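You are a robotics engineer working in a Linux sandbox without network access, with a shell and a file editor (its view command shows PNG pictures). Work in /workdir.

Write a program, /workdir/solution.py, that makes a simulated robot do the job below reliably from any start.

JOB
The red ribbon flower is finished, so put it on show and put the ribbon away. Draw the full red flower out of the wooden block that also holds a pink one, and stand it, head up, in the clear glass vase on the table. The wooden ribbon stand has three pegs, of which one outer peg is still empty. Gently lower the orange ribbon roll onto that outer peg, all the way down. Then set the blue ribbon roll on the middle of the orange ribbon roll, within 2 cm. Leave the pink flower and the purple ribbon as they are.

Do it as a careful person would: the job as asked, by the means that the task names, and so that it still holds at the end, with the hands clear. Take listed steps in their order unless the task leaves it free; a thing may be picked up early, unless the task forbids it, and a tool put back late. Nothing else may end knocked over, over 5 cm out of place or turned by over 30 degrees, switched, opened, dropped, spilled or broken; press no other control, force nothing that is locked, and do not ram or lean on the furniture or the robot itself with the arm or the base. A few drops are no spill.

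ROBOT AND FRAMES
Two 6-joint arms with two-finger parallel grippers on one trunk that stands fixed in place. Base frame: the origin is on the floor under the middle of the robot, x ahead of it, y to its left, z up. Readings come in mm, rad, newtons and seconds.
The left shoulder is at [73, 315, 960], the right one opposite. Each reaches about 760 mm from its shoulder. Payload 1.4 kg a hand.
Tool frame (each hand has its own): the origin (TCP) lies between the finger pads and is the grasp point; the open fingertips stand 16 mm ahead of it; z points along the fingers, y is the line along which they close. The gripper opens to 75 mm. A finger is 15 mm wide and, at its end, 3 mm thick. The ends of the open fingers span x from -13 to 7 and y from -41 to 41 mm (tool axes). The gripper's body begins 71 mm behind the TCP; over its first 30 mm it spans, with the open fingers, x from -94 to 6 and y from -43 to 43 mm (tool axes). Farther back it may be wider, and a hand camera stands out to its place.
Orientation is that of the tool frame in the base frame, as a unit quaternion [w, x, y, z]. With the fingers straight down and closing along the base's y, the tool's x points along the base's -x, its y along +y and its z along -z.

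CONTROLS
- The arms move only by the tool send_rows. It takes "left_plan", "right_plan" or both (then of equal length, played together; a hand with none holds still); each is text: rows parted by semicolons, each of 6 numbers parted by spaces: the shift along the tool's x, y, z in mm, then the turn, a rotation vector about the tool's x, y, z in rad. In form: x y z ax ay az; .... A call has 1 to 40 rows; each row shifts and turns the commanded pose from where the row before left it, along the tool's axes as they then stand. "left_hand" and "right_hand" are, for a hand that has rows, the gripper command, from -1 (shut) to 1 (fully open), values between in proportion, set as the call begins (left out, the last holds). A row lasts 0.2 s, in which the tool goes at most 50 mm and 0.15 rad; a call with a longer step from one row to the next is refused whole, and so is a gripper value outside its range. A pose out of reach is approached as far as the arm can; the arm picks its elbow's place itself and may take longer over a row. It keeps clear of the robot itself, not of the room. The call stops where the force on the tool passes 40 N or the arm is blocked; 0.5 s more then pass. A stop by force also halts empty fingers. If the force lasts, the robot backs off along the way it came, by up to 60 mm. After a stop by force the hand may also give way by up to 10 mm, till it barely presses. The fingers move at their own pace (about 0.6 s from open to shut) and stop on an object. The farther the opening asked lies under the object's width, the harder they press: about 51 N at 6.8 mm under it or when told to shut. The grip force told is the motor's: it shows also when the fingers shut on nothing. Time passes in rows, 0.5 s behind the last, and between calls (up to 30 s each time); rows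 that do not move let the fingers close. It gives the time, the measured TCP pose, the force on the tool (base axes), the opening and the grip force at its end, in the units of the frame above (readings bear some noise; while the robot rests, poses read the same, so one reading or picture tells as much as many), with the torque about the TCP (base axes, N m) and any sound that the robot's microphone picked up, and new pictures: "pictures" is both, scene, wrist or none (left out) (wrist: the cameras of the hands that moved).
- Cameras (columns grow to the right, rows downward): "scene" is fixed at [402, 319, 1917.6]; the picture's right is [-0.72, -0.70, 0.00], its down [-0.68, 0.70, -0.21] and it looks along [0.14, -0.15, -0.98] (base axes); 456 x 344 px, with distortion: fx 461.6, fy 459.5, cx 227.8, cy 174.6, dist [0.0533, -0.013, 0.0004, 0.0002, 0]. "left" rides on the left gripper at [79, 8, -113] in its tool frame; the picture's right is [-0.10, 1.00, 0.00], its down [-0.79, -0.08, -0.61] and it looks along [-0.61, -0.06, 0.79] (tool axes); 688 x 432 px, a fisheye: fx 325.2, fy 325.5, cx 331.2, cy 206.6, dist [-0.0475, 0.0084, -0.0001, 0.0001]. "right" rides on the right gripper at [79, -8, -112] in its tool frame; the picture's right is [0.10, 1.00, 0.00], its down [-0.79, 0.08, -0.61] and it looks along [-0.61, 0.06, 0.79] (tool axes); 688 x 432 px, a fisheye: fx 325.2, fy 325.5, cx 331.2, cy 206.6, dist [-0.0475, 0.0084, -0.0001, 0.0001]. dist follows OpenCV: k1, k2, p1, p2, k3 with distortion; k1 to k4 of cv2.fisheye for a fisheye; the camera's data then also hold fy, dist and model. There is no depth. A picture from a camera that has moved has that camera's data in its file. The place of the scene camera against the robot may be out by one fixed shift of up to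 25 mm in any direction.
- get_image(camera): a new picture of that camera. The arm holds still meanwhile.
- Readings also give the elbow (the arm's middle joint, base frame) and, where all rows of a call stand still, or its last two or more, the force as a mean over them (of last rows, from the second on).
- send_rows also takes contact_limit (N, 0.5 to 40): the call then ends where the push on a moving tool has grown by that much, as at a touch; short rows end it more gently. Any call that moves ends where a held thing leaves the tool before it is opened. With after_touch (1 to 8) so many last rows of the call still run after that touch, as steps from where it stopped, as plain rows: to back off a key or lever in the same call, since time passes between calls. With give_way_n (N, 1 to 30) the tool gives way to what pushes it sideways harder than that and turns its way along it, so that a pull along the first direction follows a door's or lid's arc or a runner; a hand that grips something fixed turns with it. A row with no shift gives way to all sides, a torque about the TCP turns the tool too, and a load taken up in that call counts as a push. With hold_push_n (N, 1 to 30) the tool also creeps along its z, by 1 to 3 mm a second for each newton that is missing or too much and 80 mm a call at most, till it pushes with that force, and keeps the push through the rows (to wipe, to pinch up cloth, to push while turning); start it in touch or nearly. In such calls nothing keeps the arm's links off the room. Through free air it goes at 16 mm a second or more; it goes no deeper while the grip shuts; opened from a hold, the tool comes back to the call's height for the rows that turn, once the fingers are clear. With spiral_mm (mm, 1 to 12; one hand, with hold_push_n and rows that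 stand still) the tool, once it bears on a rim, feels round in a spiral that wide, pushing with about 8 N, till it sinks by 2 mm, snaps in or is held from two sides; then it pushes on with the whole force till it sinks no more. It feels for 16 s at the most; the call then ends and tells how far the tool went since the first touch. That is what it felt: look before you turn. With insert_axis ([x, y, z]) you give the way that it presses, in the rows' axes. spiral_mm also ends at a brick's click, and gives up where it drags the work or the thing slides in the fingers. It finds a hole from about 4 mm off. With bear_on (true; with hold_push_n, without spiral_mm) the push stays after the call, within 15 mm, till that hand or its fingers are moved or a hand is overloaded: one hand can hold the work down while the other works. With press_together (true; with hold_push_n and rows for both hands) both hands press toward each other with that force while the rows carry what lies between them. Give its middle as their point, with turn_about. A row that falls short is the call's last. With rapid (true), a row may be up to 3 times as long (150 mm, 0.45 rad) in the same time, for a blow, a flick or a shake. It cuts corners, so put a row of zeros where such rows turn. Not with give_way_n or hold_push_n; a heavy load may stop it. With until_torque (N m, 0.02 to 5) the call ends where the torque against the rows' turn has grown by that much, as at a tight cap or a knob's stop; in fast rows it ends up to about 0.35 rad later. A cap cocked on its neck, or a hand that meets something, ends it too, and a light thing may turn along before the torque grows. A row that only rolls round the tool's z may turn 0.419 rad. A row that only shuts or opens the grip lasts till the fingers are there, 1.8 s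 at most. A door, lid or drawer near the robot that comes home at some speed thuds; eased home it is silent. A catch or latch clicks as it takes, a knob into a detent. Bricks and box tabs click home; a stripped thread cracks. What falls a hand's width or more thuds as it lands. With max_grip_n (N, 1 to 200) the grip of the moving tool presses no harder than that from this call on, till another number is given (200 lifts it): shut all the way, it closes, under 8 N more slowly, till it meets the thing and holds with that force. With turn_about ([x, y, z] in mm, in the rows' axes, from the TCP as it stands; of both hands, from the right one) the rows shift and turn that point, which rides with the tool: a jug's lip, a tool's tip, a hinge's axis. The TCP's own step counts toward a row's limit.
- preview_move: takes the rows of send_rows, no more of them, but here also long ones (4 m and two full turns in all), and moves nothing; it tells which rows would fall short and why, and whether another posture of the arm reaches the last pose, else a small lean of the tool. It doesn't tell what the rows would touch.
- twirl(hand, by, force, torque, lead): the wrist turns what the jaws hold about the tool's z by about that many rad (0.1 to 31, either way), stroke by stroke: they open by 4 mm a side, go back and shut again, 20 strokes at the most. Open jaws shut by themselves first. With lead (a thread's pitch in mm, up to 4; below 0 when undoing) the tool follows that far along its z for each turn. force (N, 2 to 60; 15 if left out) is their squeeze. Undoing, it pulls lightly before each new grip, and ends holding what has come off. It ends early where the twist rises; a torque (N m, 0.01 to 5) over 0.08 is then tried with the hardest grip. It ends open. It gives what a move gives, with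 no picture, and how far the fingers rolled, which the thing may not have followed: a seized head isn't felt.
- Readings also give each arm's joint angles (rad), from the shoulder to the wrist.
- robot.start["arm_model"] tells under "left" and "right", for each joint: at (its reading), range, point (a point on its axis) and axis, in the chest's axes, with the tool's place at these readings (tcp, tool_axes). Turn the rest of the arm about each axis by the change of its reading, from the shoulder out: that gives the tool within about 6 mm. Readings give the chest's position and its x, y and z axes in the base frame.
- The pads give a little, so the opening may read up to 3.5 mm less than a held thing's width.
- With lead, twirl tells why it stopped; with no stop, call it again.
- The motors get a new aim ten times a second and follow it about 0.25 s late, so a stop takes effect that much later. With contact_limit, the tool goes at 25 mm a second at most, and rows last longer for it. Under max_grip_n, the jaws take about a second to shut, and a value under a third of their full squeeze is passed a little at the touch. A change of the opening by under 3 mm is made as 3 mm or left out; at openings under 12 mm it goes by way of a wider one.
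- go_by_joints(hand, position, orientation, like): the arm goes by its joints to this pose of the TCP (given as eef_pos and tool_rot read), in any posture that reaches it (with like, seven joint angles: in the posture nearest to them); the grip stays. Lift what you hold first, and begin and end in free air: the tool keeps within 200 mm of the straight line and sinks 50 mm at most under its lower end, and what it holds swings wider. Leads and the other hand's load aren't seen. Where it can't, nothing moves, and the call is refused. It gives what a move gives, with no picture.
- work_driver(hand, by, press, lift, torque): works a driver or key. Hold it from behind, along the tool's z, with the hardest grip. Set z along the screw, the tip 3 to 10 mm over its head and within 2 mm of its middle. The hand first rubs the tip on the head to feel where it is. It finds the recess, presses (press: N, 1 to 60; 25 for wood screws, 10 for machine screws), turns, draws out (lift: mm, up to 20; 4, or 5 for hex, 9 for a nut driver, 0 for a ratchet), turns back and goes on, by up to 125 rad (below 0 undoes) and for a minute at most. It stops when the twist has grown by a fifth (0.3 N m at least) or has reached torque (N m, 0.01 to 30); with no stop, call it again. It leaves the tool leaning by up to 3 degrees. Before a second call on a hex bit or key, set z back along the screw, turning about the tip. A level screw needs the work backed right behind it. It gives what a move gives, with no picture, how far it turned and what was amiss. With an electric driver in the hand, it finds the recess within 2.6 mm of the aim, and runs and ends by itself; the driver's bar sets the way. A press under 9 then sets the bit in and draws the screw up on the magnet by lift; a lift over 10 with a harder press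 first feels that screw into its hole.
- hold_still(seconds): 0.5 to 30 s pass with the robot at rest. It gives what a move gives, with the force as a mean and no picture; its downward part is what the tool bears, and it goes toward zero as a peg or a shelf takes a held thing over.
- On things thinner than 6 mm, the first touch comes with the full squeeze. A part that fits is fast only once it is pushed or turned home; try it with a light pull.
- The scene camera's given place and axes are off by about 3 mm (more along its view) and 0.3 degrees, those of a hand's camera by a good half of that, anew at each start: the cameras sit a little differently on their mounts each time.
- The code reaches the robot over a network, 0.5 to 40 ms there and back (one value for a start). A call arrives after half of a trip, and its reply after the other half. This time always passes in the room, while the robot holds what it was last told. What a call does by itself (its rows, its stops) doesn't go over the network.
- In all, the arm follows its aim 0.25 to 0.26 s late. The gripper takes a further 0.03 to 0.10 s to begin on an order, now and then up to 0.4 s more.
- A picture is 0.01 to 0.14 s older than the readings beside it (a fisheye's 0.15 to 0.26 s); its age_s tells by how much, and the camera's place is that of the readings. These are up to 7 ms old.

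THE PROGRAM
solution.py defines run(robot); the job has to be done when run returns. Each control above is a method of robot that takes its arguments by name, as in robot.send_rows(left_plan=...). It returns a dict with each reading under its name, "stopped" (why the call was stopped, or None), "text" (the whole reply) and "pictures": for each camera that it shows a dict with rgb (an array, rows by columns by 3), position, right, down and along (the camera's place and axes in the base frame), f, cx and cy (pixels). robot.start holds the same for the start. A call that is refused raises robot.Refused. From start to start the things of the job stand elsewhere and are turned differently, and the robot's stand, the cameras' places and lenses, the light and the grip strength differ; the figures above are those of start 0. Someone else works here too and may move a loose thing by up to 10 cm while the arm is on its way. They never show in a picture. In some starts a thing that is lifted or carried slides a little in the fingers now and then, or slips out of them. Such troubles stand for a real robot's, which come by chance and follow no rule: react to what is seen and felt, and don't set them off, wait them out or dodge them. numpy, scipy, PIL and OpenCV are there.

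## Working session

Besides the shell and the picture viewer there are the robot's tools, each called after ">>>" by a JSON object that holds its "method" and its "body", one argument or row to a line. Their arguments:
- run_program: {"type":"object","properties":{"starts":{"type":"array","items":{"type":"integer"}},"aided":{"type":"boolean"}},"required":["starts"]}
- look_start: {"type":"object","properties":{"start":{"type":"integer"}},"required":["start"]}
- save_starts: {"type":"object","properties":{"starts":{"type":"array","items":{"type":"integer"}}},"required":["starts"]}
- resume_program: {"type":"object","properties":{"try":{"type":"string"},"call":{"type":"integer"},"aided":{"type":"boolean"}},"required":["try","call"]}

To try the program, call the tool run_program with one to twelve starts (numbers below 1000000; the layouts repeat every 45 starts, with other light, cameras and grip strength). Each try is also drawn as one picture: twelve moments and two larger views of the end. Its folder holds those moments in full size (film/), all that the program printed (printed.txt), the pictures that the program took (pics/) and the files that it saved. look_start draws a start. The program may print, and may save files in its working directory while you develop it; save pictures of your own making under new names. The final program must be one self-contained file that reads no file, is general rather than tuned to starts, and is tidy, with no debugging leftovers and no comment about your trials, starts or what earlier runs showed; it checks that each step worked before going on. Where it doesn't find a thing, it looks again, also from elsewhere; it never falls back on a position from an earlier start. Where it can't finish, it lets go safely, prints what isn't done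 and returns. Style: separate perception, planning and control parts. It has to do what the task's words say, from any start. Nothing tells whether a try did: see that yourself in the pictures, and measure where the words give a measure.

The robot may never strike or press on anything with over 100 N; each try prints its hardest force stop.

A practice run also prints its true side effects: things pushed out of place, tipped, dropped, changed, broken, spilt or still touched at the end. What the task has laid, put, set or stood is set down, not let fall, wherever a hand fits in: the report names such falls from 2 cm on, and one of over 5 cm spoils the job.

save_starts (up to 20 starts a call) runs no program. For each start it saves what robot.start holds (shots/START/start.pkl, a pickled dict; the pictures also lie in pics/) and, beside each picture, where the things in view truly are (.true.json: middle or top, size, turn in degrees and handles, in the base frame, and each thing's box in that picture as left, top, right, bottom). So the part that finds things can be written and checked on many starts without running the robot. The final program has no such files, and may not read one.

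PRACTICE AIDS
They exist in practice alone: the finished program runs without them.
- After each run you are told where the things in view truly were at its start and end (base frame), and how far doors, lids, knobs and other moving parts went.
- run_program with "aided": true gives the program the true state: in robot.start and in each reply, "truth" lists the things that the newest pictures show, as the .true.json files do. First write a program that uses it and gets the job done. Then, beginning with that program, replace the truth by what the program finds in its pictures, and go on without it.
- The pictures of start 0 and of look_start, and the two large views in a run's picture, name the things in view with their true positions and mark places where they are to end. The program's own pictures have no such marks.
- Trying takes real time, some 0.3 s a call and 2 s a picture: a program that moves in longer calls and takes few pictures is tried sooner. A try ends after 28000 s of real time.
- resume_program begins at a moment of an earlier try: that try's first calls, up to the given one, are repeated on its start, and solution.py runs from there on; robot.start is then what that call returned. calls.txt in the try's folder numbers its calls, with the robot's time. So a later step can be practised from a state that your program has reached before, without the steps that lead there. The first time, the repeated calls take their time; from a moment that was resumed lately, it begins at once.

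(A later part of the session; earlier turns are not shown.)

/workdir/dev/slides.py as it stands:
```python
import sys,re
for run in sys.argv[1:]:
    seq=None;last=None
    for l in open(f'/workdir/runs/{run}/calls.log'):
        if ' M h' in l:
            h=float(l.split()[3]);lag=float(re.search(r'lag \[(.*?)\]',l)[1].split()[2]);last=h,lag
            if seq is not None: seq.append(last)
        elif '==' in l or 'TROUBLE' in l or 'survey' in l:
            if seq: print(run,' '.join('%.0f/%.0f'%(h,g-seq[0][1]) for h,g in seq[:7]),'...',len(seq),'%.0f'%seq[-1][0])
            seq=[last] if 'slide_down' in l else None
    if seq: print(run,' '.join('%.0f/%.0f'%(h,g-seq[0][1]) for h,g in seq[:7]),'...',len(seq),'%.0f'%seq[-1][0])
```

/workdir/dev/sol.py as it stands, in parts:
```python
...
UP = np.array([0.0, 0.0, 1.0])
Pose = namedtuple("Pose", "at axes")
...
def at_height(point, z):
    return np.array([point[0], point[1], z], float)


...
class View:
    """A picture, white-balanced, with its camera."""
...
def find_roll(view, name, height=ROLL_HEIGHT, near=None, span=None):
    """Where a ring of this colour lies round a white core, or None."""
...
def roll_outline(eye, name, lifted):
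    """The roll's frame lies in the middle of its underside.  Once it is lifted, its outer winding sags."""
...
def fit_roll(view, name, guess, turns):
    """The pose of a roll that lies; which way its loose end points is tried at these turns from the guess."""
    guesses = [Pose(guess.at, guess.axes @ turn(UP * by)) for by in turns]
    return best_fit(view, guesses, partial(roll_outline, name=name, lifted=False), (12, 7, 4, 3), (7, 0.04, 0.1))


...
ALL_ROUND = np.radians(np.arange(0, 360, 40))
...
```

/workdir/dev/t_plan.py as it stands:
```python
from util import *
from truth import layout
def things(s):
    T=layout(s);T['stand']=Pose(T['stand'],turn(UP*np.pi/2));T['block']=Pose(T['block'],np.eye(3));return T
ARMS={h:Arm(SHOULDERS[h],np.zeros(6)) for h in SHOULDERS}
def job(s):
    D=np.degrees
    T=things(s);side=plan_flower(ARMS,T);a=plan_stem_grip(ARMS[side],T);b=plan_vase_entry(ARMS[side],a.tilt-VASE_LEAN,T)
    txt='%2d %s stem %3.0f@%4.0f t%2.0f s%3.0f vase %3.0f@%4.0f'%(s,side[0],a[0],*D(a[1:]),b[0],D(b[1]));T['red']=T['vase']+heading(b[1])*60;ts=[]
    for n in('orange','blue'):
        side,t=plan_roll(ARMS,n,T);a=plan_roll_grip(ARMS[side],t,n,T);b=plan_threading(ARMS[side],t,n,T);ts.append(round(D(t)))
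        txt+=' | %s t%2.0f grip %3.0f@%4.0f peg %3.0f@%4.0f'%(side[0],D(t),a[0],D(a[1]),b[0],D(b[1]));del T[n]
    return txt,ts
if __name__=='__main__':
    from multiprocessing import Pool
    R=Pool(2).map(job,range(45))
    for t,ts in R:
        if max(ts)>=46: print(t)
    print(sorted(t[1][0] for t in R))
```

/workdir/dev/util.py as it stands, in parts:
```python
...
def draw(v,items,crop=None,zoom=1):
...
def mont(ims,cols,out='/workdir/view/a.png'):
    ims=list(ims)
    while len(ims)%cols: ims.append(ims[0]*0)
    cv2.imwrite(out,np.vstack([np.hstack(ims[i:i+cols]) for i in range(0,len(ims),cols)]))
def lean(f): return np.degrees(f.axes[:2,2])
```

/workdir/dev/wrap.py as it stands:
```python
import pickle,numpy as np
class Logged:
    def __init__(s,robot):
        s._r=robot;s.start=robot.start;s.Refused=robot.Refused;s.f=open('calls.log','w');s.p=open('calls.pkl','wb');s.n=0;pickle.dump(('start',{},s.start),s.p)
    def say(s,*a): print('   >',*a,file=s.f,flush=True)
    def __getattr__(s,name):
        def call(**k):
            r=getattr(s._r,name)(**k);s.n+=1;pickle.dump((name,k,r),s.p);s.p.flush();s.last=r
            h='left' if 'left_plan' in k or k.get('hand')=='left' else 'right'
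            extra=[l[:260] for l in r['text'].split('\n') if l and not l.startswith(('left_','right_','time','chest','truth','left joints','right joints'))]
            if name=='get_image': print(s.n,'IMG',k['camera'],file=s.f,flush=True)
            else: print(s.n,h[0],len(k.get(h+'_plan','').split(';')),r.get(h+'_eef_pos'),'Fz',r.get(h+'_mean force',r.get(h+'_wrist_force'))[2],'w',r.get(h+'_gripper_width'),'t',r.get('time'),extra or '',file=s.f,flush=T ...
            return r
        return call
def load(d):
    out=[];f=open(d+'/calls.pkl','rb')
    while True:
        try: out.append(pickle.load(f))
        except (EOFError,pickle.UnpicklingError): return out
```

```bash
cd /workdir; for s in 0 3 10; do echo "=== $s"; grep -n -E "FAULT|TROUBLE|survey|==" runs/027_start$s/calls.log | cut -c1-210 | head -48; done
```

```text
=== 0
1:   > FAULTS [['red', 1, 1], ['orange', 1, 1], ['blue', 2, 0.5]]
11:   > survey orange[580. -58. 760.] blue[548. 138. 760.] vase[568. 238. 760.] pink[520. 482. 760.] purple[684. 208. 760.] stand[683.4 125.4 760. ] yaw 90 block[606. 480. 760.] yaw -0 red[666. 480. 760.]
13:   > == draw_flower
33:   > FAULT ['red', 1, 1]
37:   > TROUBLE the fingers lost the stem
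43:   > survey orange[572. -56. 760.] blue[542. 140. 760.] vase[560. 240. 760.] pink[510. 482. 760.] purple[676. 210. 760.] stand[675.4 125.4 760. ] yaw 90 block[596. 482. 760.] yaw -1 red[742. 584. 760.]
44:   > TROUBLE neither arm reaches both the flower and the vase
46:   > survey orange[572. -56. 760.] blue[542. 140. 760.] vase[560. 240. 760.] pink[510. 482. 760.] purple[676. 210. 760.] stand[675.4 125.4 760. ] yaw 90 block[596. 482. 760.] yaw -1 red[742. 584. 760.]
47:   > TROUBLE neither arm reaches both the flower and the vase
49:   > survey orange[572. -56. 760.] blue[542. 140. 760.] vase[560. 240. 760.] pink[510. 482. 760.] purple[676. 210. 760.] stand[675.4 125.4 760. ] yaw 90 block[596. 482. 760.] yaw -0 red[742. 584. 760.]
50:   > TROUBLE neither arm reaches both the flower and the vase
52:   > survey orange[572. -56. 760.] blue[542. 140. 760.] vase[560. 240. 760.] pink[510. 482. 760.] purple[676. 210. 760.] stand[675.4 125.4 760. ] yaw 90 block[596. 482. 760.] yaw -1 red[742. 584. 760.]
54:   > == locate_stand orange
59:   > == pick_roll orange
83:   > FAULT ['orange', 1, 1]
88:   > TROUBLE the fingers missed the orange roll
91:   > survey orange[550. -48. 760.] blue[542. 140. 760.] vase[560. 240. 760.] pink[510. 482. 760.] purple[676. 210. 760.] stand[675.4 125.4 760. ] yaw 90 block[596. 482. 760.] yaw -1 red[742. 584. 760.]
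93:   > == locate_stand orange
98:   > == pick_roll orange
125:   > == come_over_peg
132:   > == line_up (0, 0)
145:   > == slide_down (0, 0)
158:   > == lift_off
165:   > == line_up (0, 0)
202:   > == slide_down (0, 0)
209:   > == lift_off
216:   > == line_up (-1.7, 0)
229:   > == slide_down (-1.7, 0)
283:   > TROUBLE the orange roll is not seen well in the fingers
284:   > == lift_off
300:   > survey orange[538. 362. 760.] blue[542. 140. 760.] pink[510. 482. 760.] purple[676. 208. 760.] stand[675.4 123.4 760. ] yaw 90 block[596. 482. 760.] yaw -1 red[742. 584. 760.]
302:   > == locate_stand orange
307:   > == pick_roll orange
334:   > == come_over_peg
340:   > == locate_stand orange
350:   > == locate_stand orange
361:   > == line_up (0, 0)
410:   > == slide_down (0, 0)
422:   > == lift_off
429:   > == line_up (0, 0)
474:   > == slide_down (0, 0)
517:   > == lift_off
524:   > == line_up (-1.7, 0)
529:   > TROUBLE the orange roll is not seen well in the fingers
530:   > == lift_off
538:   > survey orange[536. 364. 760.] blue[542. 140. 760.] pink[510. 482. 760.] purple[688. 194. 760.] stand[700.5 110.4 760. ] yaw 99 block[596. 482. 760.] yaw -1 red[742. 584. 760.]
539:   > TROUBLE neither arm reaches both the orange roll and the peg
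=== 3
1:   > FAULTS [['red', 2, 0.5], ['orange', 2, 0.5], ['blue', 3, 0.5]]
11:   > survey orange[ 524. -284.  760.] blue[504. -70. 760.] vase[626. 130. 760.] pink[464. 238. 760.] purple[626. -34. 760.] stand[ 625.4 -120.6  760. ] yaw 90 block[548. 236. 760.] yaw 0 red[610. 236. 760.]
13:   > == draw_flower
46:   > == stand_flower
47:   > == locate_rim
48:   > FAULT ['red', 2, 0.5]
52:   > TROUBLE the left arm was stopped on its way
57:   > survey orange[ 526. -288.  760.] blue[504. -74. 760.] vase[626. 126. 760.] pink[464. 232. 760.] purple[626. -40. 760.] stand[ 627.4 -124.6  760. ] yaw 90 block[552. 232. 760.] yaw 0
59:   > survey orange[ 526. -288.  760.] blue[504. -74. 760.] vase[626. 126. 760.] pink[466. 232. 760.] purple[626. -40. 760.] stand[ 627.4 -124.6  760. ] yaw 90 block[552. 232. 760.] yaw 0
62:   > survey orange[ 522. -298.  760.] blue[514. -76. 760.] pink[524. 266. 760.] purple[644. -48. 760.] stand[ 634.8 -136.3  760. ] yaw 87 block[567.4 213.6 760. ] yaw 177
65:   > survey orange[ 508. -292.  760.] blue[498. -80. 760.] purple[622. -52. 760.] stand[ 617.1 -134.5  760. ] yaw 87
69:   > survey orange[ 544. -316.  760.] blue[512. -88. 760.] vase[634. 120. 760.]
72:   > survey orange[ 536. -294.  760.] blue[512. -78. 760.] pink[462. 232. 760.] purple[634. -42. 760.] stand[ 638.8 -146.5  760. ] yaw 90 block[520. 240. 760.] yaw 0
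73:   > TROUBLE cannot find: red
76:   > survey orange[ 526. -288.  760.] blue[504. -74. 760.] vase[626. 126. 760.] pink[464. 232. 760.] purple[626. -40. 760.] stand[ 627.4 -124.6  760. ] yaw 90 block[552. 232. 760.] yaw 0
78:   > survey orange[ 526. -288.  760.] blue[504. -74. 760.] vase[626. 126. 760.] pink[464. 232. 760.] purple[626. -40. 760.] stand[ 627.4 -124.6  760. ] yaw 90 block[552. 232. 760.] yaw 0
81:   > survey orange[ 524. -302.  760.] blue[516. -76. 760.] pink[526. 266. 760.] purple[644. -48. 760.] stand[ 634.8 -136.3  760. ] yaw 87 block[569.4 213.6 760. ] yaw 177
84:   > survey orange[ 508. -292.  760.] blue[498. -80. 760.] purple[622. -52. 760.] stand[ 617.1 -134.5  760. ] yaw 87
88:   > survey orange[ 544. -316.  760.] blue[512. -88. 760.] vase[634. 122. 760.]
91:   > survey orange[ 536. -296.  760.] blue[512. -80. 760.] pink[462. 230. 760.] purple[634. -44. 760.] stand[ 636.8 -148.6  760. ] yaw 90 block[520. 238. 760.] yaw 1
92:   > TROUBLE cannot find: red
95:   > survey orange[ 526. -288.  760.] blue[504. -74. 760.] vase[626. 126. 760.] pink[464. 232. 760.] purple[626. -40. 760.] stand[ 627.4 -124.6  760. ] yaw 90 block[552. 232. 760.] yaw 0
97:   > survey orange[ 526. -288.  760.] blue[504. -74. 760.] vase[626. 126. 760.] pink[464. 232. 760.] purple[626. -40. 760.] stand[ 627.4 -124.6  760. ] yaw 90 block[552. 232. 760.] yaw 0
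100:   > survey orange[ 524. -302.  760.] blue[516. -76. 760.] vase[ 536. -508.  760.] pink[524. 264. 760.] purple[644. -46. 760.] stand[ 634.7 -136.3  760. ] yaw 87 block[569.5 213.5 760. ] yaw 177
103:   > survey orange[ 508. -294.  760.] blue[498. -80. 760.] purple[622. -52. 760.] stand[ 619.1 -134.6  760. ] yaw 87
107:   > survey orange[ 542. -316.  760.] blue[512. -88. 760.] vase[634. 120. 760.]
110:   > survey orange[ 538. -294.  760.] blue[512. -78. 760.] pink[462. 232. 760.] purple[634. -40. 760.] stand[ 638.8 -144.5  760. ] yaw 91 block[520. 240. 760.] yaw 2
111:   > TROUBLE cannot find: red
114:   > survey orange[ 526. -288.  760.] blue[504. -74. 760.] vase[626. 126. 760.] pink[464. 232. 760.] purple[626. -40. 760.] stand[ 627.4 -124.6  760. ] yaw 90 block[552. 232. 760.] yaw 0
116:   > == locate_stand orange
121:   > == pick_roll orange
145:   > == come_over_peg
146:   > FAULT ['orange', 2, 0.5]
150:   > TROUBLE the right arm was stopped on its way
155:   > survey orange[ 548. -232.  760.] blue[504. -74. 760.] vase[626. 126. 760.] pink[464. 232. 760.] purple[626. -40. 760.] stand[ 627.4 -124.6  760. ] yaw 90 block[552. 232. 760.] yaw 0
157:   > == locate_stand orange
162:   > == pick_roll orange
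196:   > == come_over_peg
203:   > == line_up (0, 0)
216:   > == slide_down (0, 0)
229:   > == lift_off
236:   > == line_up (0, 0)
255:   > == slide_down (0, 0)
268:   > == lift_off
275:   > == line_up (-1.7, 0)
294:   > == slide_down (-1.7, 0)
355:   > TROUBLE the orange roll is not seen resting on the peg
358:   > survey orange[ 632. -214.  760.] blue[504. -74. 760.] vase[626. 126. 760.] pink[464. 232. 760.] purple[628. -40. 760.] stand[ 629.4 -124.6  760. ] yaw 90 block[552. 232. 760.] yaw 0
=== 10
1:   > FAULTS [['red', 3, 0.6], ['orange', 2, 0.9], ['blue', 1, 0.6]]
11:   > survey orange[ 424. -102.  760.] blue[410. 116. 760.] vase[488. 368. 760.] pink[412. 484. 760.] purple[578. 208. 760.] stand[577.4 123.4 760. ] yaw 90 block[496. 484. 760.] yaw 0 red[562. 482. 760.]
13:   > == draw_flower
40:   > == stand_flower
41:   > == locate_rim
46:   > FAULT ['red', 3, 0.6]
50:   > TROUBLE the left arm was stopped on its way
55:   > survey orange[424. -96. 760.] blue[410. 122. 760.] vase[488. 374. 760.] pink[412. 490. 760.] purple[578. 214. 760.] stand[577.4 129.4 760. ] yaw 90 block[496. 494. 760.] yaw -0
57:   > survey orange[424. -96. 760.] blue[410. 122. 760.] vase[488. 374. 760.] pink[412. 490. 760.] purple[578. 214. 760.] stand[577.4 129.4 760. ] yaw 90 block[496. 494. 760.] yaw -0
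60:   > survey orange[ 396. -124.  760.] blue[378.  78. 760.] vase[ 652. -350.  760.] purple[522. 150. 760.] stand[528.6  87.7 760. ] yaw 93
63:   > survey orange[ 414. -124.  760.] blue[394.  80. 760.] vase[ 706. -304.  760.] pink[374. 320. 760.] block[446.2 402.3 760. ] yaw 27
67:   > survey orange[ 422. -110.  760.] blue[410. 110. 760.] vase[488. 364. 760.] purple[576. 206. 760.] stand[577.4 117.4 760. ] yaw 90
70:   > survey orange[658. 566. 760.] vase[488. 366. 760.] pink[406. 486. 760.] purple[578. 208. 760.] stand[579.4 121.4 760. ] yaw 91 block[498.8 472.9 760. ] yaw 1
71:   > TROUBLE cannot find: red
74:   > survey orange[424. -96. 760.] blue[410. 122. 760.] vase[488. 374. 760.] pink[412. 490. 760.] purple[578. 214. 760.] stand[577.4 129.4 760. ] yaw 90 block[496. 494. 760.] yaw -0
76:   > survey orange[424. -96. 760.] blue[410. 122. 760.] vase[488. 374. 760.] pink[412. 490. 760.] purple[578. 214. 760.] stand[577.4 129.4 760. ] yaw 90 block[496. 494. 760.] yaw -0
79:   > survey orange[ 396. -124.  760.] blue[378.  78. 760.] vase[ 652. -352.  760.] purple[522. 150. 760.] stand[528.6  87.7 760. ] yaw 93
82:   > survey orange[ 414. -126.  760.] blue[394.  80. 760.] vase[ 706. -302.  760.] pink[372. 316. 760.] block[444.2 398.3 760. ] yaw 29
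86:   > survey orange[ 422. -110.  760.] blue[410. 110. 760.] vase[488. 364. 760.] purple[576. 206. 760.] stand[577.4 119.4 760. ] yaw 90
89:   > survey orange[566. 368. 760.] vase[488. 368. 760.] pink[406. 486. 760.] purple[576. 208. 760.] stand[577.4 123.4 760. ] yaw 91 block[498.8 472.9 760. ] yaw 0
90:   > TROUBLE cannot find: red
93:   > survey orange[424. -96. 760.] blue[410. 122. 760.] vase[488. 374. 760.] pink[412. 490. 760.] purple[578. 214. 760.] stand[577.4 129.4 760. ] yaw 90 block[496. 494. 760.] yaw -0
95:   > survey orange[424. -96. 760.] blue[410. 122. 760.] vase[488. 374. 760.] pink[412. 490. 760.] purple[578. 214. 760.] stand[577.4 129.4 760. ] yaw 90 block[496. 494. 760.] yaw -0
98:   > survey orange[ 398. -124.  760.] blue[378.  78. 760.] vase[ 650. -352.  760.] purple[522. 152. 760.] stand[528.6  89.7 760. ] yaw 93
101:   > survey orange[ 414. -124.  760.] blue[394.  80. 760.] vase[ 706. -304.  760.] pink[372. 316. 760.] block[444.4 397.8 760. ] yaw 30
105:   > survey orange[ 420. -112.  760.] blue[410. 108. 760.] vase[488. 364. 760.] purple[576. 204. 760.] stand[577.4 117.4 760. ] yaw 90
108:   > survey orange[658. 570. 760.] vase[488. 368. 760.] pink[406. 486. 760.] purple[576. 208. 760.] stand[579.4 123.4 760. ] yaw 91 block[498.7 474.9 760. ] yaw 0
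109:   > TROUBLE cannot find: red
112:   > survey orange[424. -96. 760.] blue[410. 122. 760.] vase[488. 374. 760.] pink[412. 490. 760.] purple[578. 214. 760.] stand[577.4 129.4 760. ] yaw 90 block[496. 494. 760.] yaw -0
114:   > == locate_stand orange
119:   > == pick_roll orange
146:   > == come_over_peg
147:   > FAULT ['orange', 2, 0.9]
151:   > TROUBLE the right arm was stopped on its way
156:   > survey orange[450. -16. 760.] blue[410. 122. 760.] vase[488. 374. 760.] pink[412. 490. 760.] purple[578. 214. 760.] stand[577.4 129.4 760. ] yaw 90 block[496. 494. 760.] yaw -0
158:   > == locate_stand orange
163:   > == pick_roll orange
189:   > == come_over_peg
196:   > == line_up (0, 0)
215:   > == slide_down (0, 0)
278:   > survey orange[578.  48. 760.] blue[410. 122. 760.] vase[488. 374. 760.] pink[414. 490. 760.] purple[578. 214. 760.] stand[577.4 129.4 760. ] yaw 90 block[496. 494. 760.] yaw -0
280:   > == locate_stand blue
285:   > == pick_roll blue
311:   > FAULT ['blue', 1, 0.6]
316:   > TROUBLE the fingers missed the blue roll
319:   > survey orange[578.  48. 760.] blue[404. 118. 760.] vase[488. 374. 760.] pink[414. 490. 760.] purple[578. 214. 760.] stand[577.4 129.4 760. ] yaw 90 block[496. 494. 760.] yaw -0
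321:   > == locate_stand blue
326:   > == pick_roll blue
```

View /workdir/runs/027_start0/film.png

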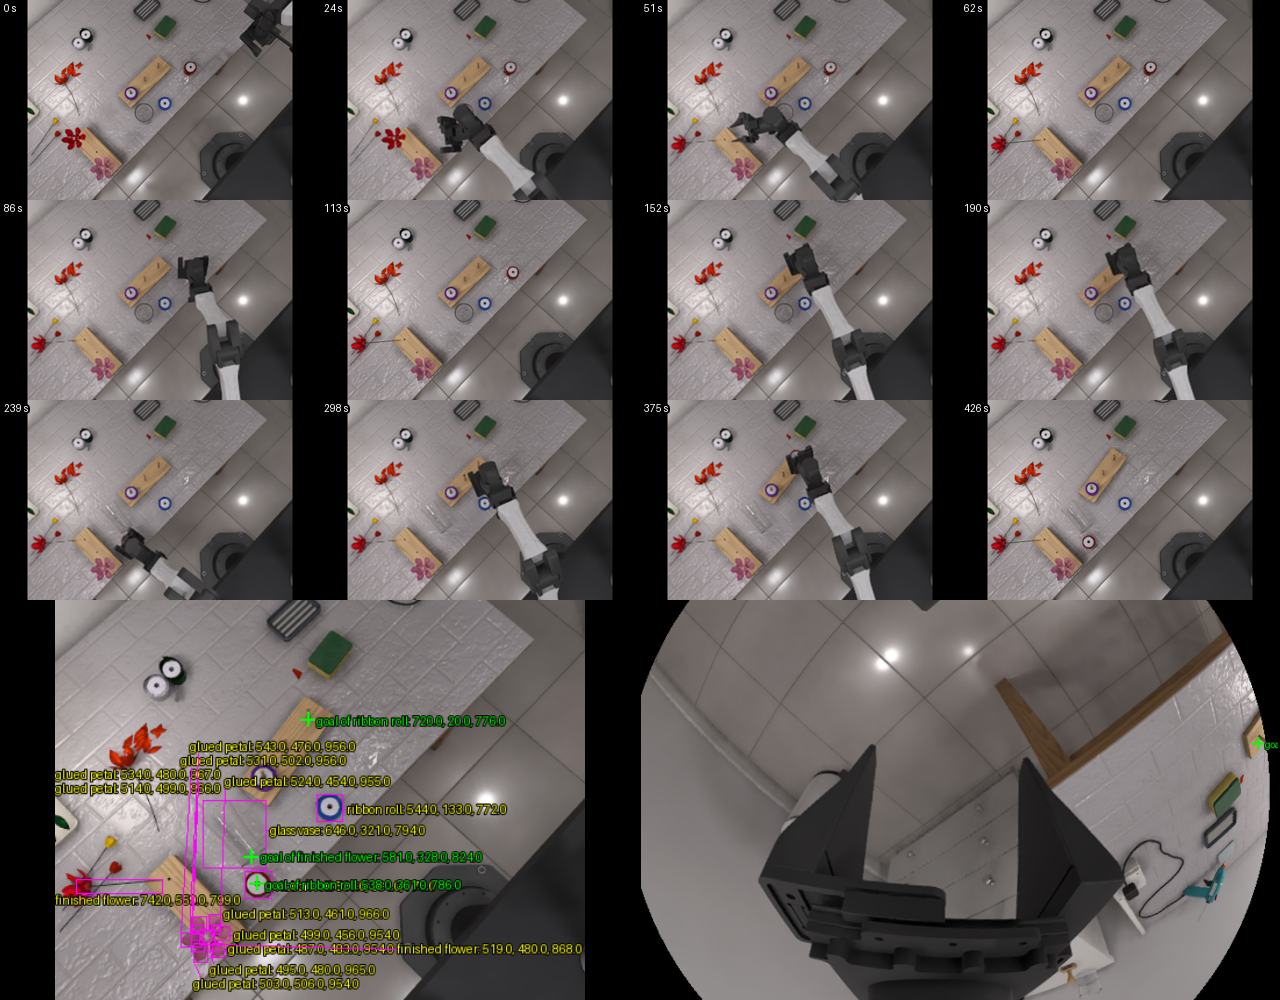

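```bash
cd /workdir && sed -n '98,296p' runs/027_start0/calls.log | grep -v -e IMG -e offs -e fit_near | cut -c1-135 | awk '!/^[0-9]/ || NR>175' | head -120
```

```text
   > == pick_roll orange
   > fit_roll at [553.  -58.1 761.1] lean [0.1 0.3] yaw 30 sup 0.82
   > fit_roll at [553.8 -57.4 760.3] lean [-0.2  0.1] yaw 32 sup 0.81
   > fit_roll at [555.5 -56.  760.6] lean [-0.1  0.3] yaw 31 sup 0.71
   > fit_roll at [552.5 -51.1 760.4] lean [-0.   0.4] yaw 32 sup 0.33
   > fit_roll at [552.9 -51.4 760.3] lean [ 0.3 -1. ] yaw -120 sup 0.74
   > fit_held_roll at [545.9 -44.7 792.2] lean [ 1.7 -1.7] yaw -120 sup 0.74
   > == come_over_peg
   > fit_held_roll at [675.5  35.6 884.4] lean [-1.  -0.1] yaw -105 sup 0.87
   > M h 32.0 shift [5.7 2.8] by [0. 1.] lag [-5.4 -0.1  1.6] held [14.1  1.2 11.1]
   > == line_up (0, 0)
   > fit_held_roll at [685.3  39.9 857.9] lean [-0.5  0.9] yaw -105 sup 0.71
   > M h 1.8 shift [-2.5 -4.2] by [0.9 0.4] lag [-1.4  1.7  4.5] held [15.5  1.  12.7]
   > fit_held_roll at [682.8  35.3 864.3] lean [-0.6  1.3] yaw -105 sup 0.76
   > M h 8.6 shift [-0.4  0.6] by [1.3 0.6] lag [-1.5  0.7  7.4] held [15.6  1.1 12.3]
   > == slide_down (0, 0)
   > fit_held_roll at [681.6  36.1 856.4] lean [-0.8  1. ] yaw -105 sup 0.65
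   > M h 1.1 shift [ 0.5 -0. ] by [1.  0.9] lag [-1.8  0.6  5.6] held [16.   1.5 11.5]
   > fit_held_roll at [683.2  35.1 855.5] lean [-0.9  1.1] yaw -105 sup 0.68
   > M h 0.6 shift [-1.2  1.1] by [1.1 0.9] lag [-0.6  0.  11.2] held [16.2  1.2 11.9]
   > == lift_off
   > fit_held_roll at [681.6  35.7 869.1] lean [ 1.1 -0.7] yaw -105 sup 0.94
   > M h 13.4 shift [ 2.4 -0.3] by [-0.7 -1.1] lag [-1.3  0.4 -9.9] held [16.6  1.  11.4]
   > == line_up (0, 0)
   > fit_held_roll at [680.2  37.3 868.3] lean [0.7 0.8] yaw -105 sup 0.73
   > M h 13.0 shift [ 5.1 -2.7] by [ 0.8 -0.6] lag [-3.5  1.1 -3.1] held [17.7  1.6 10.3]
   > fit_held_roll at [688.8  34.9 890.2] lean [-0.7  1.3] yaw -105 sup 0.69
   > M h 39.3 shift [-7.3  3.2] by [1.2 0.3] lag [0. 0. 0.] held [17.3  1.4 11.9]
   > fit_held_roll at [679.2  39.7 856.8] lean [-0.2  0.9] yaw -105 sup 0.75
   > M h 1.8 shift [ 1.8 -3.2] by [1.  0.3] lag [-2.9  2.4 -1.8] held [16.1  1.1 11.8]
   > fit_held_roll at [681.5  37.6 860.2] lean [-0.7  1. ] yaw -105 sup 0.67
   > M h 5.1 shift [-0.8 -1.4] by [1.  0.8] lag [-2.3  3.4 -2.5] held [16.2  1.  12. ]
   > fit_held_roll at [682.4  35.8 864.6] lean [-1.4  1.2] yaw -105 sup 0.69
   > M h 9.4 shift [-1.5  0.3] by [1.2 1.4] lag [-1.3  3.2  0.7] held [15.7  1.1 12.4]
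   > fit_held_roll at [680.2  36.1 857.6] lean [0.1 0.2] yaw -105 sup 0.71
   > M h 2.4 shift [ 1.1 -0.1] by [ 0.2 -0. ] lag [-2.1  3.1 -2.6] held [15.6  1.  13. ]
   > == slide_down (0, 0)
   > fit_held_roll at [680.6  36.2 855.6] lean [-0.2  0.1] yaw -105 sup 0.70
   > M h 0.4 shift [ 1.1 -0.2] by [0.1 0.2] lag [-2.1  3.   1.5] held [15.6  1.3 12.7]
   > == lift_off
   > fit_held_roll at [677.7  35.6 873.4] lean [ 0.5 -0.1] yaw -105 sup 0.74
   > M h 26.9 shift [-0.8  1. ] by [ 0.2 -0.1] lag [ -3.8   3.5 -21.8] held [15.9  1.2 13.7]
   > == line_up (-1.7, 0)
   > fit_held_roll at [677.7  36.7 868.4] lean [-0.4  0.4] yaw -105 sup 0.74
   > M h 10.5 shift [ 3.9 -1.2] by [0.2 0.1] lag [-2.7  2.7 -3. ] held [15.4  1.  13.1]
   > fit_held_roll at [679.9  36.5 861.3] lean [-0.5  0.5] yaw -105 sup 0.74
   > M h 5.0 shift [ 2.1 -0.7] by [0.4 0.3] lag [-2.9  2.9 -3.9] held [15.5  0.9 13.4]
   > == slide_down (-1.7, 0)
   > fit_held_roll at [679.7  36.6 855.3] lean [-0.4  0.7] yaw -105 sup 0.74
   > M h -0.4 shift [ 2.2 -0.4] by [0.7 0.4] lag [-3.5  2.8 -3.6] held [15.2  1.  13.2]
   > fit_held_roll at [680.6  36.5 852.1] lean [-0.7  1. ] yaw -105 sup 0.74
   > M h -3.1 shift [ 1.  -0.2] by [1.  0.7] lag [-3.   3.  -0.4] held [15.3  0.7 13.5]
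   > fit_held_roll at [681.1  36.3 847.7] lean [-0.9  1. ] yaw -105 sup 0.75
   > M h -7.5 shift [ 0.6 -0.1] by [0.9 0.9] lag [-2.6  2.7  1.1] held [15.1  0.8 13.6]
   > fit_held_roll at [680.2  36.8 831.3] lean [-0.5  0.6] yaw -105 sup 0.73
   > M h -23.7 shift [ 1.4 -0.6] by [0.5 0.6] lag [-2.9  2.9 -3.1] held [15.1  0.8 13.6]
   > fit_held_roll at [679.5  37.  819.7] lean [-1.2  0.8] yaw -105 sup 0.73
   > M h -35.3 shift [ 1.8 -0.8] by [0.8 1.2] lag [-3.2  2.8 -2.5] held [15.3  1.1 13.5]
   > fit_held_roll at [679.2  36.9 807.2] lean [-0.8  0.6] yaw -105 sup 0.73
   > M h -47.5 shift [ 2.  -0.8] by [0.6 0.9] lag [-3.4  3.  -3.5] held [15.3  0.9 13.2]
   > fit_held_roll at [679.5  36.8 798. ] lean [-1.   0.7] yaw -105 sup 0.70
   > M h -57.1 shift [ 1.5 -0.5] by [0.7 1. ] lag [-3.2  3.2 -0.7] held [15.3  0.7 13.2]
   > fit_held_roll at [678.7  36.7 782.9] lean [-2.4  2.2] yaw -105 sup 0.62
   > M h -72.6 shift [ 2.3 -0.7] by [2.2 2.4] lag [-4.1  3.  -3.7] held [15.   1.  13.4]
   > fit_held_roll at [680.8  36.  777.3] lean [-3.3  3. ] yaw -107 sup 0.42
   > TROUBLE the orange roll is not seen well in the fingers
   > == lift_off
```

```bash
cd /workdir && cat dev/ov.py dev/bias.py; python3 dev/slides.py 027_start73 027_start77 027_start0 027_start3 027_start10 | cut -c1-220
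```

```text
"""overlay of the logged roll fit"""
import sys,re; sys.path.insert(0,'/workdir/dev')
from util import *
from wrap import load
from fr import rp
from t_plan import things
def held_cases(run):
    C=load('/workdir/runs/'+run);n=0;out=[];name=None
    for l in open(f'/workdir/runs/{run}/calls.log'):
        if l[0].isdigit(): n=int(l.split()[0])
        if '== pick_roll' in l: name=l.split()[-1]
        if 'fit_roll' in l or 'fit_held_roll' in l: yaw=float(re.search(r'yaw (\S+)',l)[1])
        if ' M h' in l:
            held=np.array(re.search(r'held \[(.*?)\]',l)[1].split(),float);out.append((n,name,held,yaw,float(l.split()[3])))
    return C,out
def refit(C,case):
    n,name,held,yaw,h=case;cam=C[n][1]['camera'];v=View(C[n][2]['pictures'][cam]);P=rp(C[n-1][2],cam)
    st=[t for t in C[n][2]['truth'] if t['name']=='ribbon stand'][0]
    S=Pose(at_height(st['centre'],TABLE_Z),turn(UP*np.radians(st['yaw']+180)))
    f=fit_near(v,S,lambda e:stand_outline(e,rolls_under(name)),12)
    v.origin,v.axes=carried(relative(Pose(v.origin,v.axes),f),S);P=carried(relative(P,f),S);f=Fit(*S,f.support)
    r=fit_held_roll(v,name,Pose(P.at+P.axes@held,turn(UP*np.radians(yaw))),P.axes[:,1])
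    return v,P,f,r
if __name__=='__main__':
    ims=[]
    for run,ks in eval(sys.argv[1]):
        C,cases=held_cases(run)
        for k in ks:
            v,P,f,r=refit(C,cases[k]);name=cases[k][1]
            print(run,cases[k][0],name,'roll',r.at,lean(r),r.support,'stand',f.support,[t['centre'] for t in C[cases[k][0]][2]['truth'] if t['name']=='ribbon roll' and t['centre'][2]>800])
            ims.append(draw(v,[(r,lambda e:roll_outline(e,name,True)),(f,lambda e:stand_outline(e,rolls_under(name)))],(r.at+UP*0,220),3))
    mont(ims,2)
"""measured shift against the true one, in the tool's level axes"""
import sys,re; sys.path.insert(0,'/workdir/dev')
from util import *
from wrap import load
from fr import rp
for run in sys.argv[1:]:
    C=load('/workdir/runs/'+run);n=0;off=(0,0);name=None;rows={}
    for l in open(f'/workdir/runs/{run}/calls.log'):
        if l[0].isdigit(): n=int(l.split()[0])
        if '== pick_roll' in l: name=l.split()[-1]
        if ' M h' in l:
            h=float(l.split()[3]);sh=np.array(re.search(r'shift \[(.*?)\]',l)[1].split(),float);T=C[n][2]['truth']
            peg=[t for t in T if 'peg' in t['name']];st=[t for t in T if t['name']=='ribbon stand'];roll=[t for t in T if t['name']=='ribbon roll' and t['centre'][2]>800]
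            if not roll or not(peg or st): continue
            roll=max(roll,key=lambda t:t['centre'][2])
            if peg: p=np.array(peg[0]['top'][:2])
            else: p=np.array(st[0]['centre'][:2])+heading(np.radians(st[0]['yaw']))[:2]*85
            P=rp(C[n-1][2],C[n][1]['camera']);left=P.axes[:2,1];ahead=np.array([left[1],-left[0]])
            d=(p-np.array(roll['centre'][:2]))-sh
            rows.setdefault(name,[]).append([h,d@ahead,d@left,roll['centre'][2]-12.3-TABLE_Z-PEG_TOP-h])
    for name,r in rows.items():
        r=np.array(r);a=r[(r[:,0]>-3)&(r[:,0]<12)];b=r[r[:,0]<-8]
        print(run,name,'top',len(a),a[:,1:].mean(0).round(1) if len(a) else '','sd',a[:,1:].std(0).round(1) if len(a) else '','below',b[:,1:].mean(0).round(1) if len(b) else '')
027_start73 7/0 1/-1 -5/-0 -18/-1 -30/-1 -41/0 -53/-1 ... 10 -79
027_start73 4/0 -1/1 -5/2 -17/3 -31/1 -42/1 -50/2 ... 9 -53
027_start77 6/0 -0/-1 -6/-1 -19/-2 -32/-2 -44/-3 -55/-2 ... 10 -78
027_start77 6/0 0/-0 -5/0 -17/1 -30/-1 -42/-1 -50/0 ... 11 -52
027_start0 9/0 1/-2 1/4 ... 3 1
027_start0 2/0 0/4 ... 2 0
027_start0 5/0 -0/0 -3/4 -8/5 -24/1 -35/1 -48/0 ... 9 -73
027_start0 1/0 -8/-2 1/17 ... 3 1
027_start0 -24/0 22/0 1/-9 0/-6 -0/0 -0/0 -0/0 ... 8 -0
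027_start3 7/0 1/0 1/6 ... 3 1
027_start3 6/0 3/2 0/6 ... 3 0
027_start3 4/0 -3/-1 -7/1 -18/2 -30/2 -43/1 -55/1 ... 10 -86
027_start10 5/0 -1/0 -4/3 -17/2 -29/2 -42/1 -53/2 ... 10 -78
027_start10 4/0 -2/0 -5/3 -17/3 -30/2 -41/3 -51/3 ... 8 -53
```

```bash
cd /workdir && awk '/^[0-9]/{n=$1} /fit_roll|fit_held_roll|== |TROUBLE/{print n, $0}' runs/027_start0/calls.log | sed -n '12,24p;50,60p' | cut -c1-110;  awk '/^[0-9]/{n=$1} /fit_roll|fit_held_roll|== |TROUBLE/{print n, $0}' runs/027_start3/calls.log | sed -n '10,30p;52,64p' | cut -c1-110; cat dev/q2.py
```

```text
53    > TROUBLE the fingers missed the orange roll
55    > == locate_stand orange
57    > == pick_roll orange
60    > fit_roll at [553.  -58.1 761.1] lean [0.1 0.3] yaw 30 sup 0.82
62    > fit_roll at [553.8 -57.4 760.3] lean [-0.2  0.1] yaw 32 sup 0.81
65    > fit_roll at [555.5 -56.  760.6] lean [-0.1  0.3] yaw 31 sup 0.71
68    > fit_roll at [552.5 -51.1 760.4] lean [-0.   0.4] yaw 32 sup 0.33
68    > fit_roll at [552.9 -51.4 760.3] lean [ 0.3 -1. ] yaw -120 sup 0.74
73    > fit_held_roll at [545.9 -44.7 792.2] lean [ 1.7 -1.7] yaw -120 sup 0.74
73    > == come_over_peg
75    > fit_held_roll at [675.5  35.6 884.4] lean [-1.  -0.1] yaw -105 sup 0.87
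75    > == line_up (0, 0)
77    > fit_held_roll at [685.3  39.9 857.9] lean [-0.5  0.9] yaw -105 sup 0.71
115    > fit_held_roll at [679.5  37.  819.7] lean [-1.2  0.8] yaw -105 sup 0.73
117    > fit_held_roll at [679.2  36.9 807.2] lean [-0.8  0.6] yaw -105 sup 0.73
119    > fit_held_roll at [679.5  36.8 798. ] lean [-1.   0.7] yaw -105 sup 0.70
121    > fit_held_roll at [678.7  36.7 782.9] lean [-2.4  2.2] yaw -105 sup 0.62
123    > fit_held_roll at [680.8  36.  777.3] lean [-3.3  3. ] yaw -107 sup 0.42
123    > TROUBLE the orange roll is not seen well in the fingers
123    > == lift_off
138    > == locate_stand orange
140    > == pick_roll orange
143    > fit_roll at [540.9 361.3 762.2] lean [-0.3 -0.6] yaw 76 sup 0.92
145    > fit_roll at [539.9 362.9 761. ] lean [ 0.  -0.5] yaw 79 sup 0.90
81    > fit_roll at [ 526.6 -300.6  762.2] lean [-0.2  1.2] yaw 164 sup 0.84
83    > fit_roll at [ 527.  -296.4  760.4] lean [-0.1  0.8] yaw 167 sup 0.84
85    > fit_roll at [ 527.2 -296.8  760.3] lean [0.  0.6] yaw 168 sup 0.85
87    > fit_roll at [ 527.4 -298.1  760. ] lean [0.2 0.3] yaw 167 sup 0.87
92    > fit_held_roll at [ 522.3 -300.6  803.8] lean [ 0.8 -0.2] yaw 168 sup 0.75
92    > == come_over_peg
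95    > TROUBLE the right arm was stopped on its way
99    > == locate_stand orange
101    > == pick_roll orange
104    > fit_roll at [ 545.8 -242.5  763.1] lean [0.5 0.7] yaw 125 sup 0.70
106    > fit_roll at [ 548.5 -245.5  761.5] lean [ 0.3 -0.4] yaw 131 sup 0.77
108    > fit_roll at [ 549.  -245.6  761.1] lean [ 0.3 -0.3] yaw 131 sup 0.76
113    > fit_roll at [ 549.4 -242.6  760.5] lean [ 0.2 -0.3] yaw 129 sup 0.74
125    > fit_held_roll at [ 550.7 -241.2  812.9] lean [0.1 0.1] yaw 128 sup 0.64
125    > == come_over_peg
127    > fit_held_roll at [ 624.5 -216.1  879.9] lean [ 0.8 -0.1] yaw 129 sup 0.62
127    > == line_up (0, 0)
129    > fit_held_roll at [ 633.8 -212.4  865.2] lean [ 0.  -0.1] yaw 129 sup 0.69
131    > fit_held_roll at [ 630.1 -219.4  862.1] lean [ 0.2 -0.1] yaw 128 sup 0.65
131    > == slide_down (0, 0)
133    > fit_held_roll at [ 631.3 -219.8  856.4] lean [-0.1  0. ] yaw 129 sup 0.62
165    > fit_held_roll at [ 631.5 -219.7  811.4] lean [-0.5 -0.3] yaw 132 sup 0.60
167    > fit_held_roll at [ 630.6 -220.1  799.4] lean [-0.4 -0.3] yaw 130 sup 0.58
169    > fit_held_roll at [ 630.4 -220.1  787.2] lean [-0.4 -0.3] yaw 130 sup 0.58
171    > fit_held_roll at [ 630.8 -220.4  778.4] lean [-0.6 -0.3] yaw 130 sup 0.56
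173    > fit_held_roll at [ 625.5 -227.2  769.2] lean [12.5  9.2] yaw 113 sup 0.62
176    > fit_roll at [ 615.1 -236.4  779.8] lean [14.8  8. ] yaw 108 sup 0.24
176    > TROUBLE the orange roll is not seen resting on the peg
188    > TROUBLE cannot find: orange
200    > TROUBLE cannot find: orange
import sys; sys.path.insert(0,'/workdir/dev')
from util import *
from wrap import load
ims=[]
for run,ns in eval(sys.argv[1]):
    C=load('/workdir/runs/'+run)
    for n in ns:
        name,k,r=C[n];im=r['pictures'][k['camera']]['rgb'][::-1,::-1,::-1]
        im=np.ascontiguousarray(im[20:280,190:520]) if k['camera']!='scene' and len(sys.argv)<4 else np.ascontiguousarray(cv2.resize(im,(660,414)))
        if len(sys.argv)<4: im=cv2.resize(im,None,fx=1.3,fy=1.3,interpolation=cv2.INTER_CUBIC)
        cv2.putText(im,f'{run} {n}',(3,12),0,0.45,(0,255,255),1);ims.append(im)
mont(ims,int(sys.argv[2]))
```

```bash
cd /workdir && python3 dev/q2.py "[('027_start0',[60,68,75,121,123]),('027_start3',[83,106,131,171,173,176]),('027_start0',[145])]" 4
```

```text
(no output)
```

View /workdir/view/a.png

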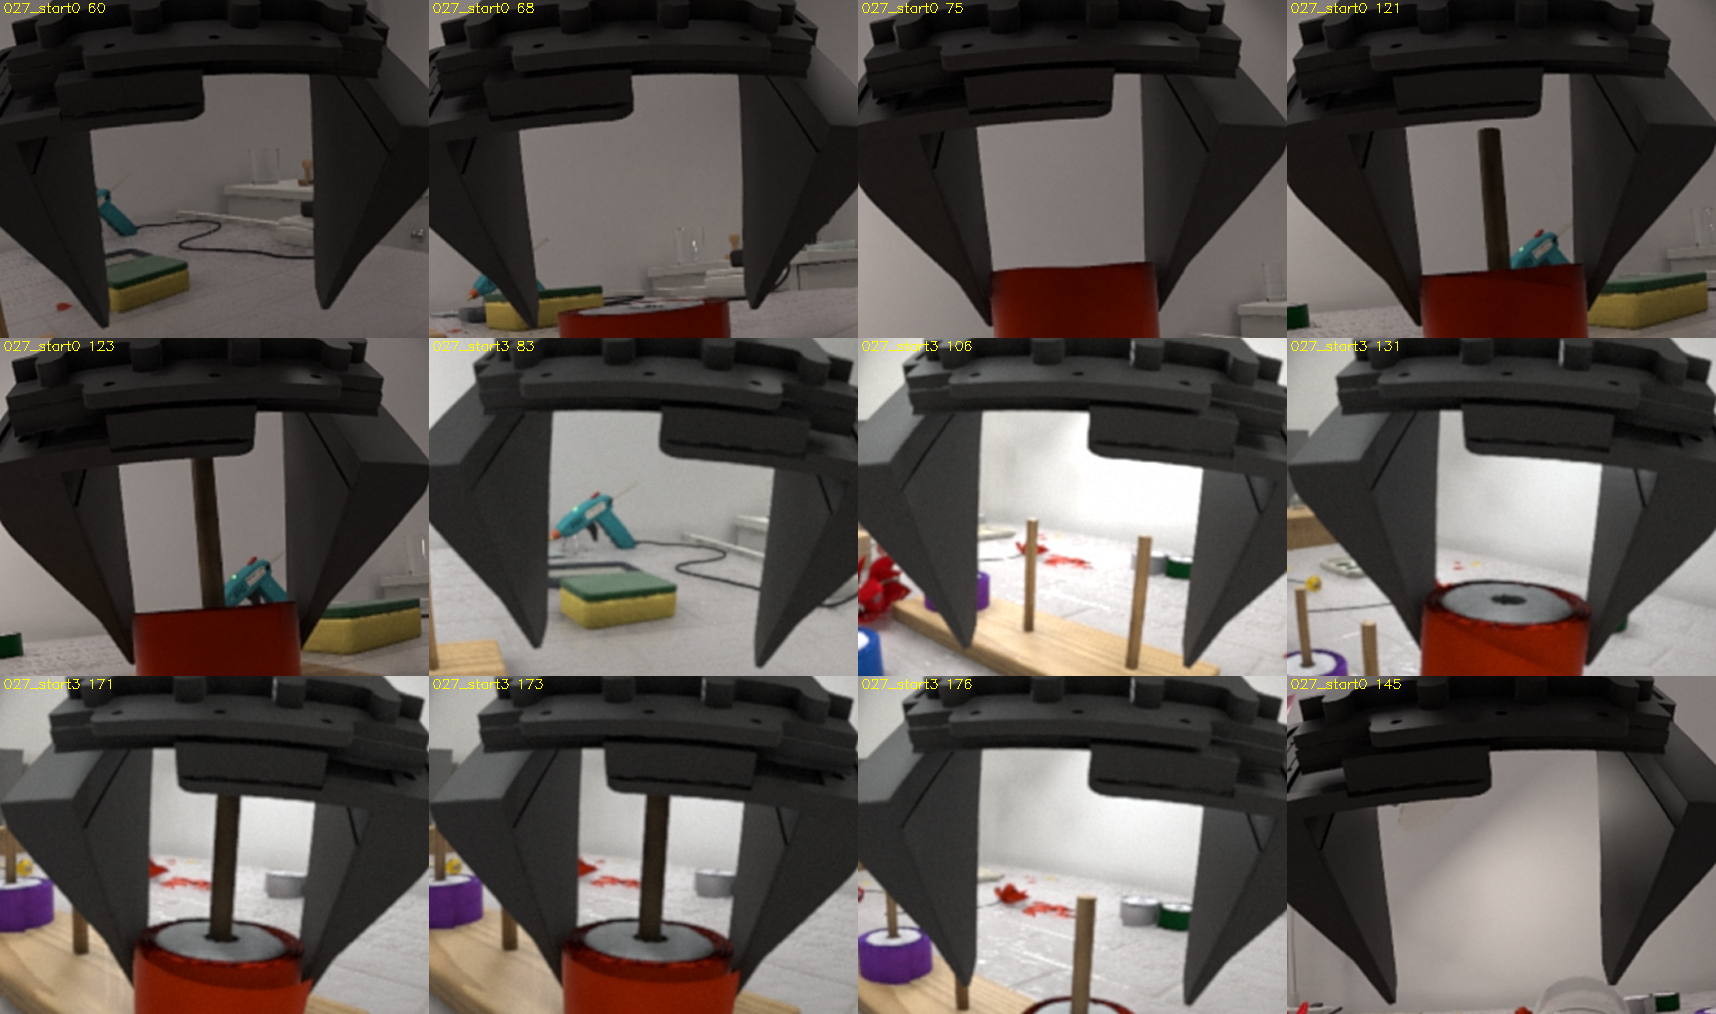

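```bash
cd /workdir && cat > dev/z4.py <<'EOF'
import sys,re; sys.path.insert(0,'/workdir/dev')
from util import *
from wrap import load
ims=[]
for run,n,at in (('027_start0',60,(553,-58)),('027_start3',104,(546,-242)),('027_start3',106,(548,-245)),('027_start3',83,(527,-297))):
    C=load('/workdir/runs/'+run);v=View(C[n][2]['pictures'][C[n][1]['camera']]);at=find_roll(v,'orange',near=at_height(at,760),span=80)
    for M in (np.eye(3),np.diag([1.,-1,1])):
        f=fit_roll(v,'orange',Pose(at,M),ALL_ROUND);print(run,n,f.at,lean(f),f.support)
        ims.append(draw(v,[(f,lambda e:roll_outline(e,'orange',False))],(f.at+UP*12,150),2.6))
mont(ims,4)
EOF
python3 dev/z4.py
```

```text
027_start0 60 [544.15 -48.88 750.08] [5.93 2.43] 0.8141025641025641
027_start0 60 [541.99 -46.21 752.24] [6.33 1.68] 0.6538461538461539
027_start3 104 [ 544.73 -240.05  763.53] [ 0.53 -1.47] 0.6794871794871795
027_start3 104 [ 545.92 -239.39  762.66] [ 0.74 -3.21] 0.6538461538461539
027_start3 106 [ 546.15 -243.59  762.83] [ 0.82 -2.43] 0.7692307692307693
027_start3 106 [ 544.73 -243.57  763.67] [ 2.23 -4.21] 0.6217948717948718
027_start3 83 [ 529.24 -294.26  760.98] [-1.12 -1.28] 0.8269230769230769
027_start3 83 [ 528.85 -294.45  761.18] [-0.26 -0.53] 0.6474358974358975
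```

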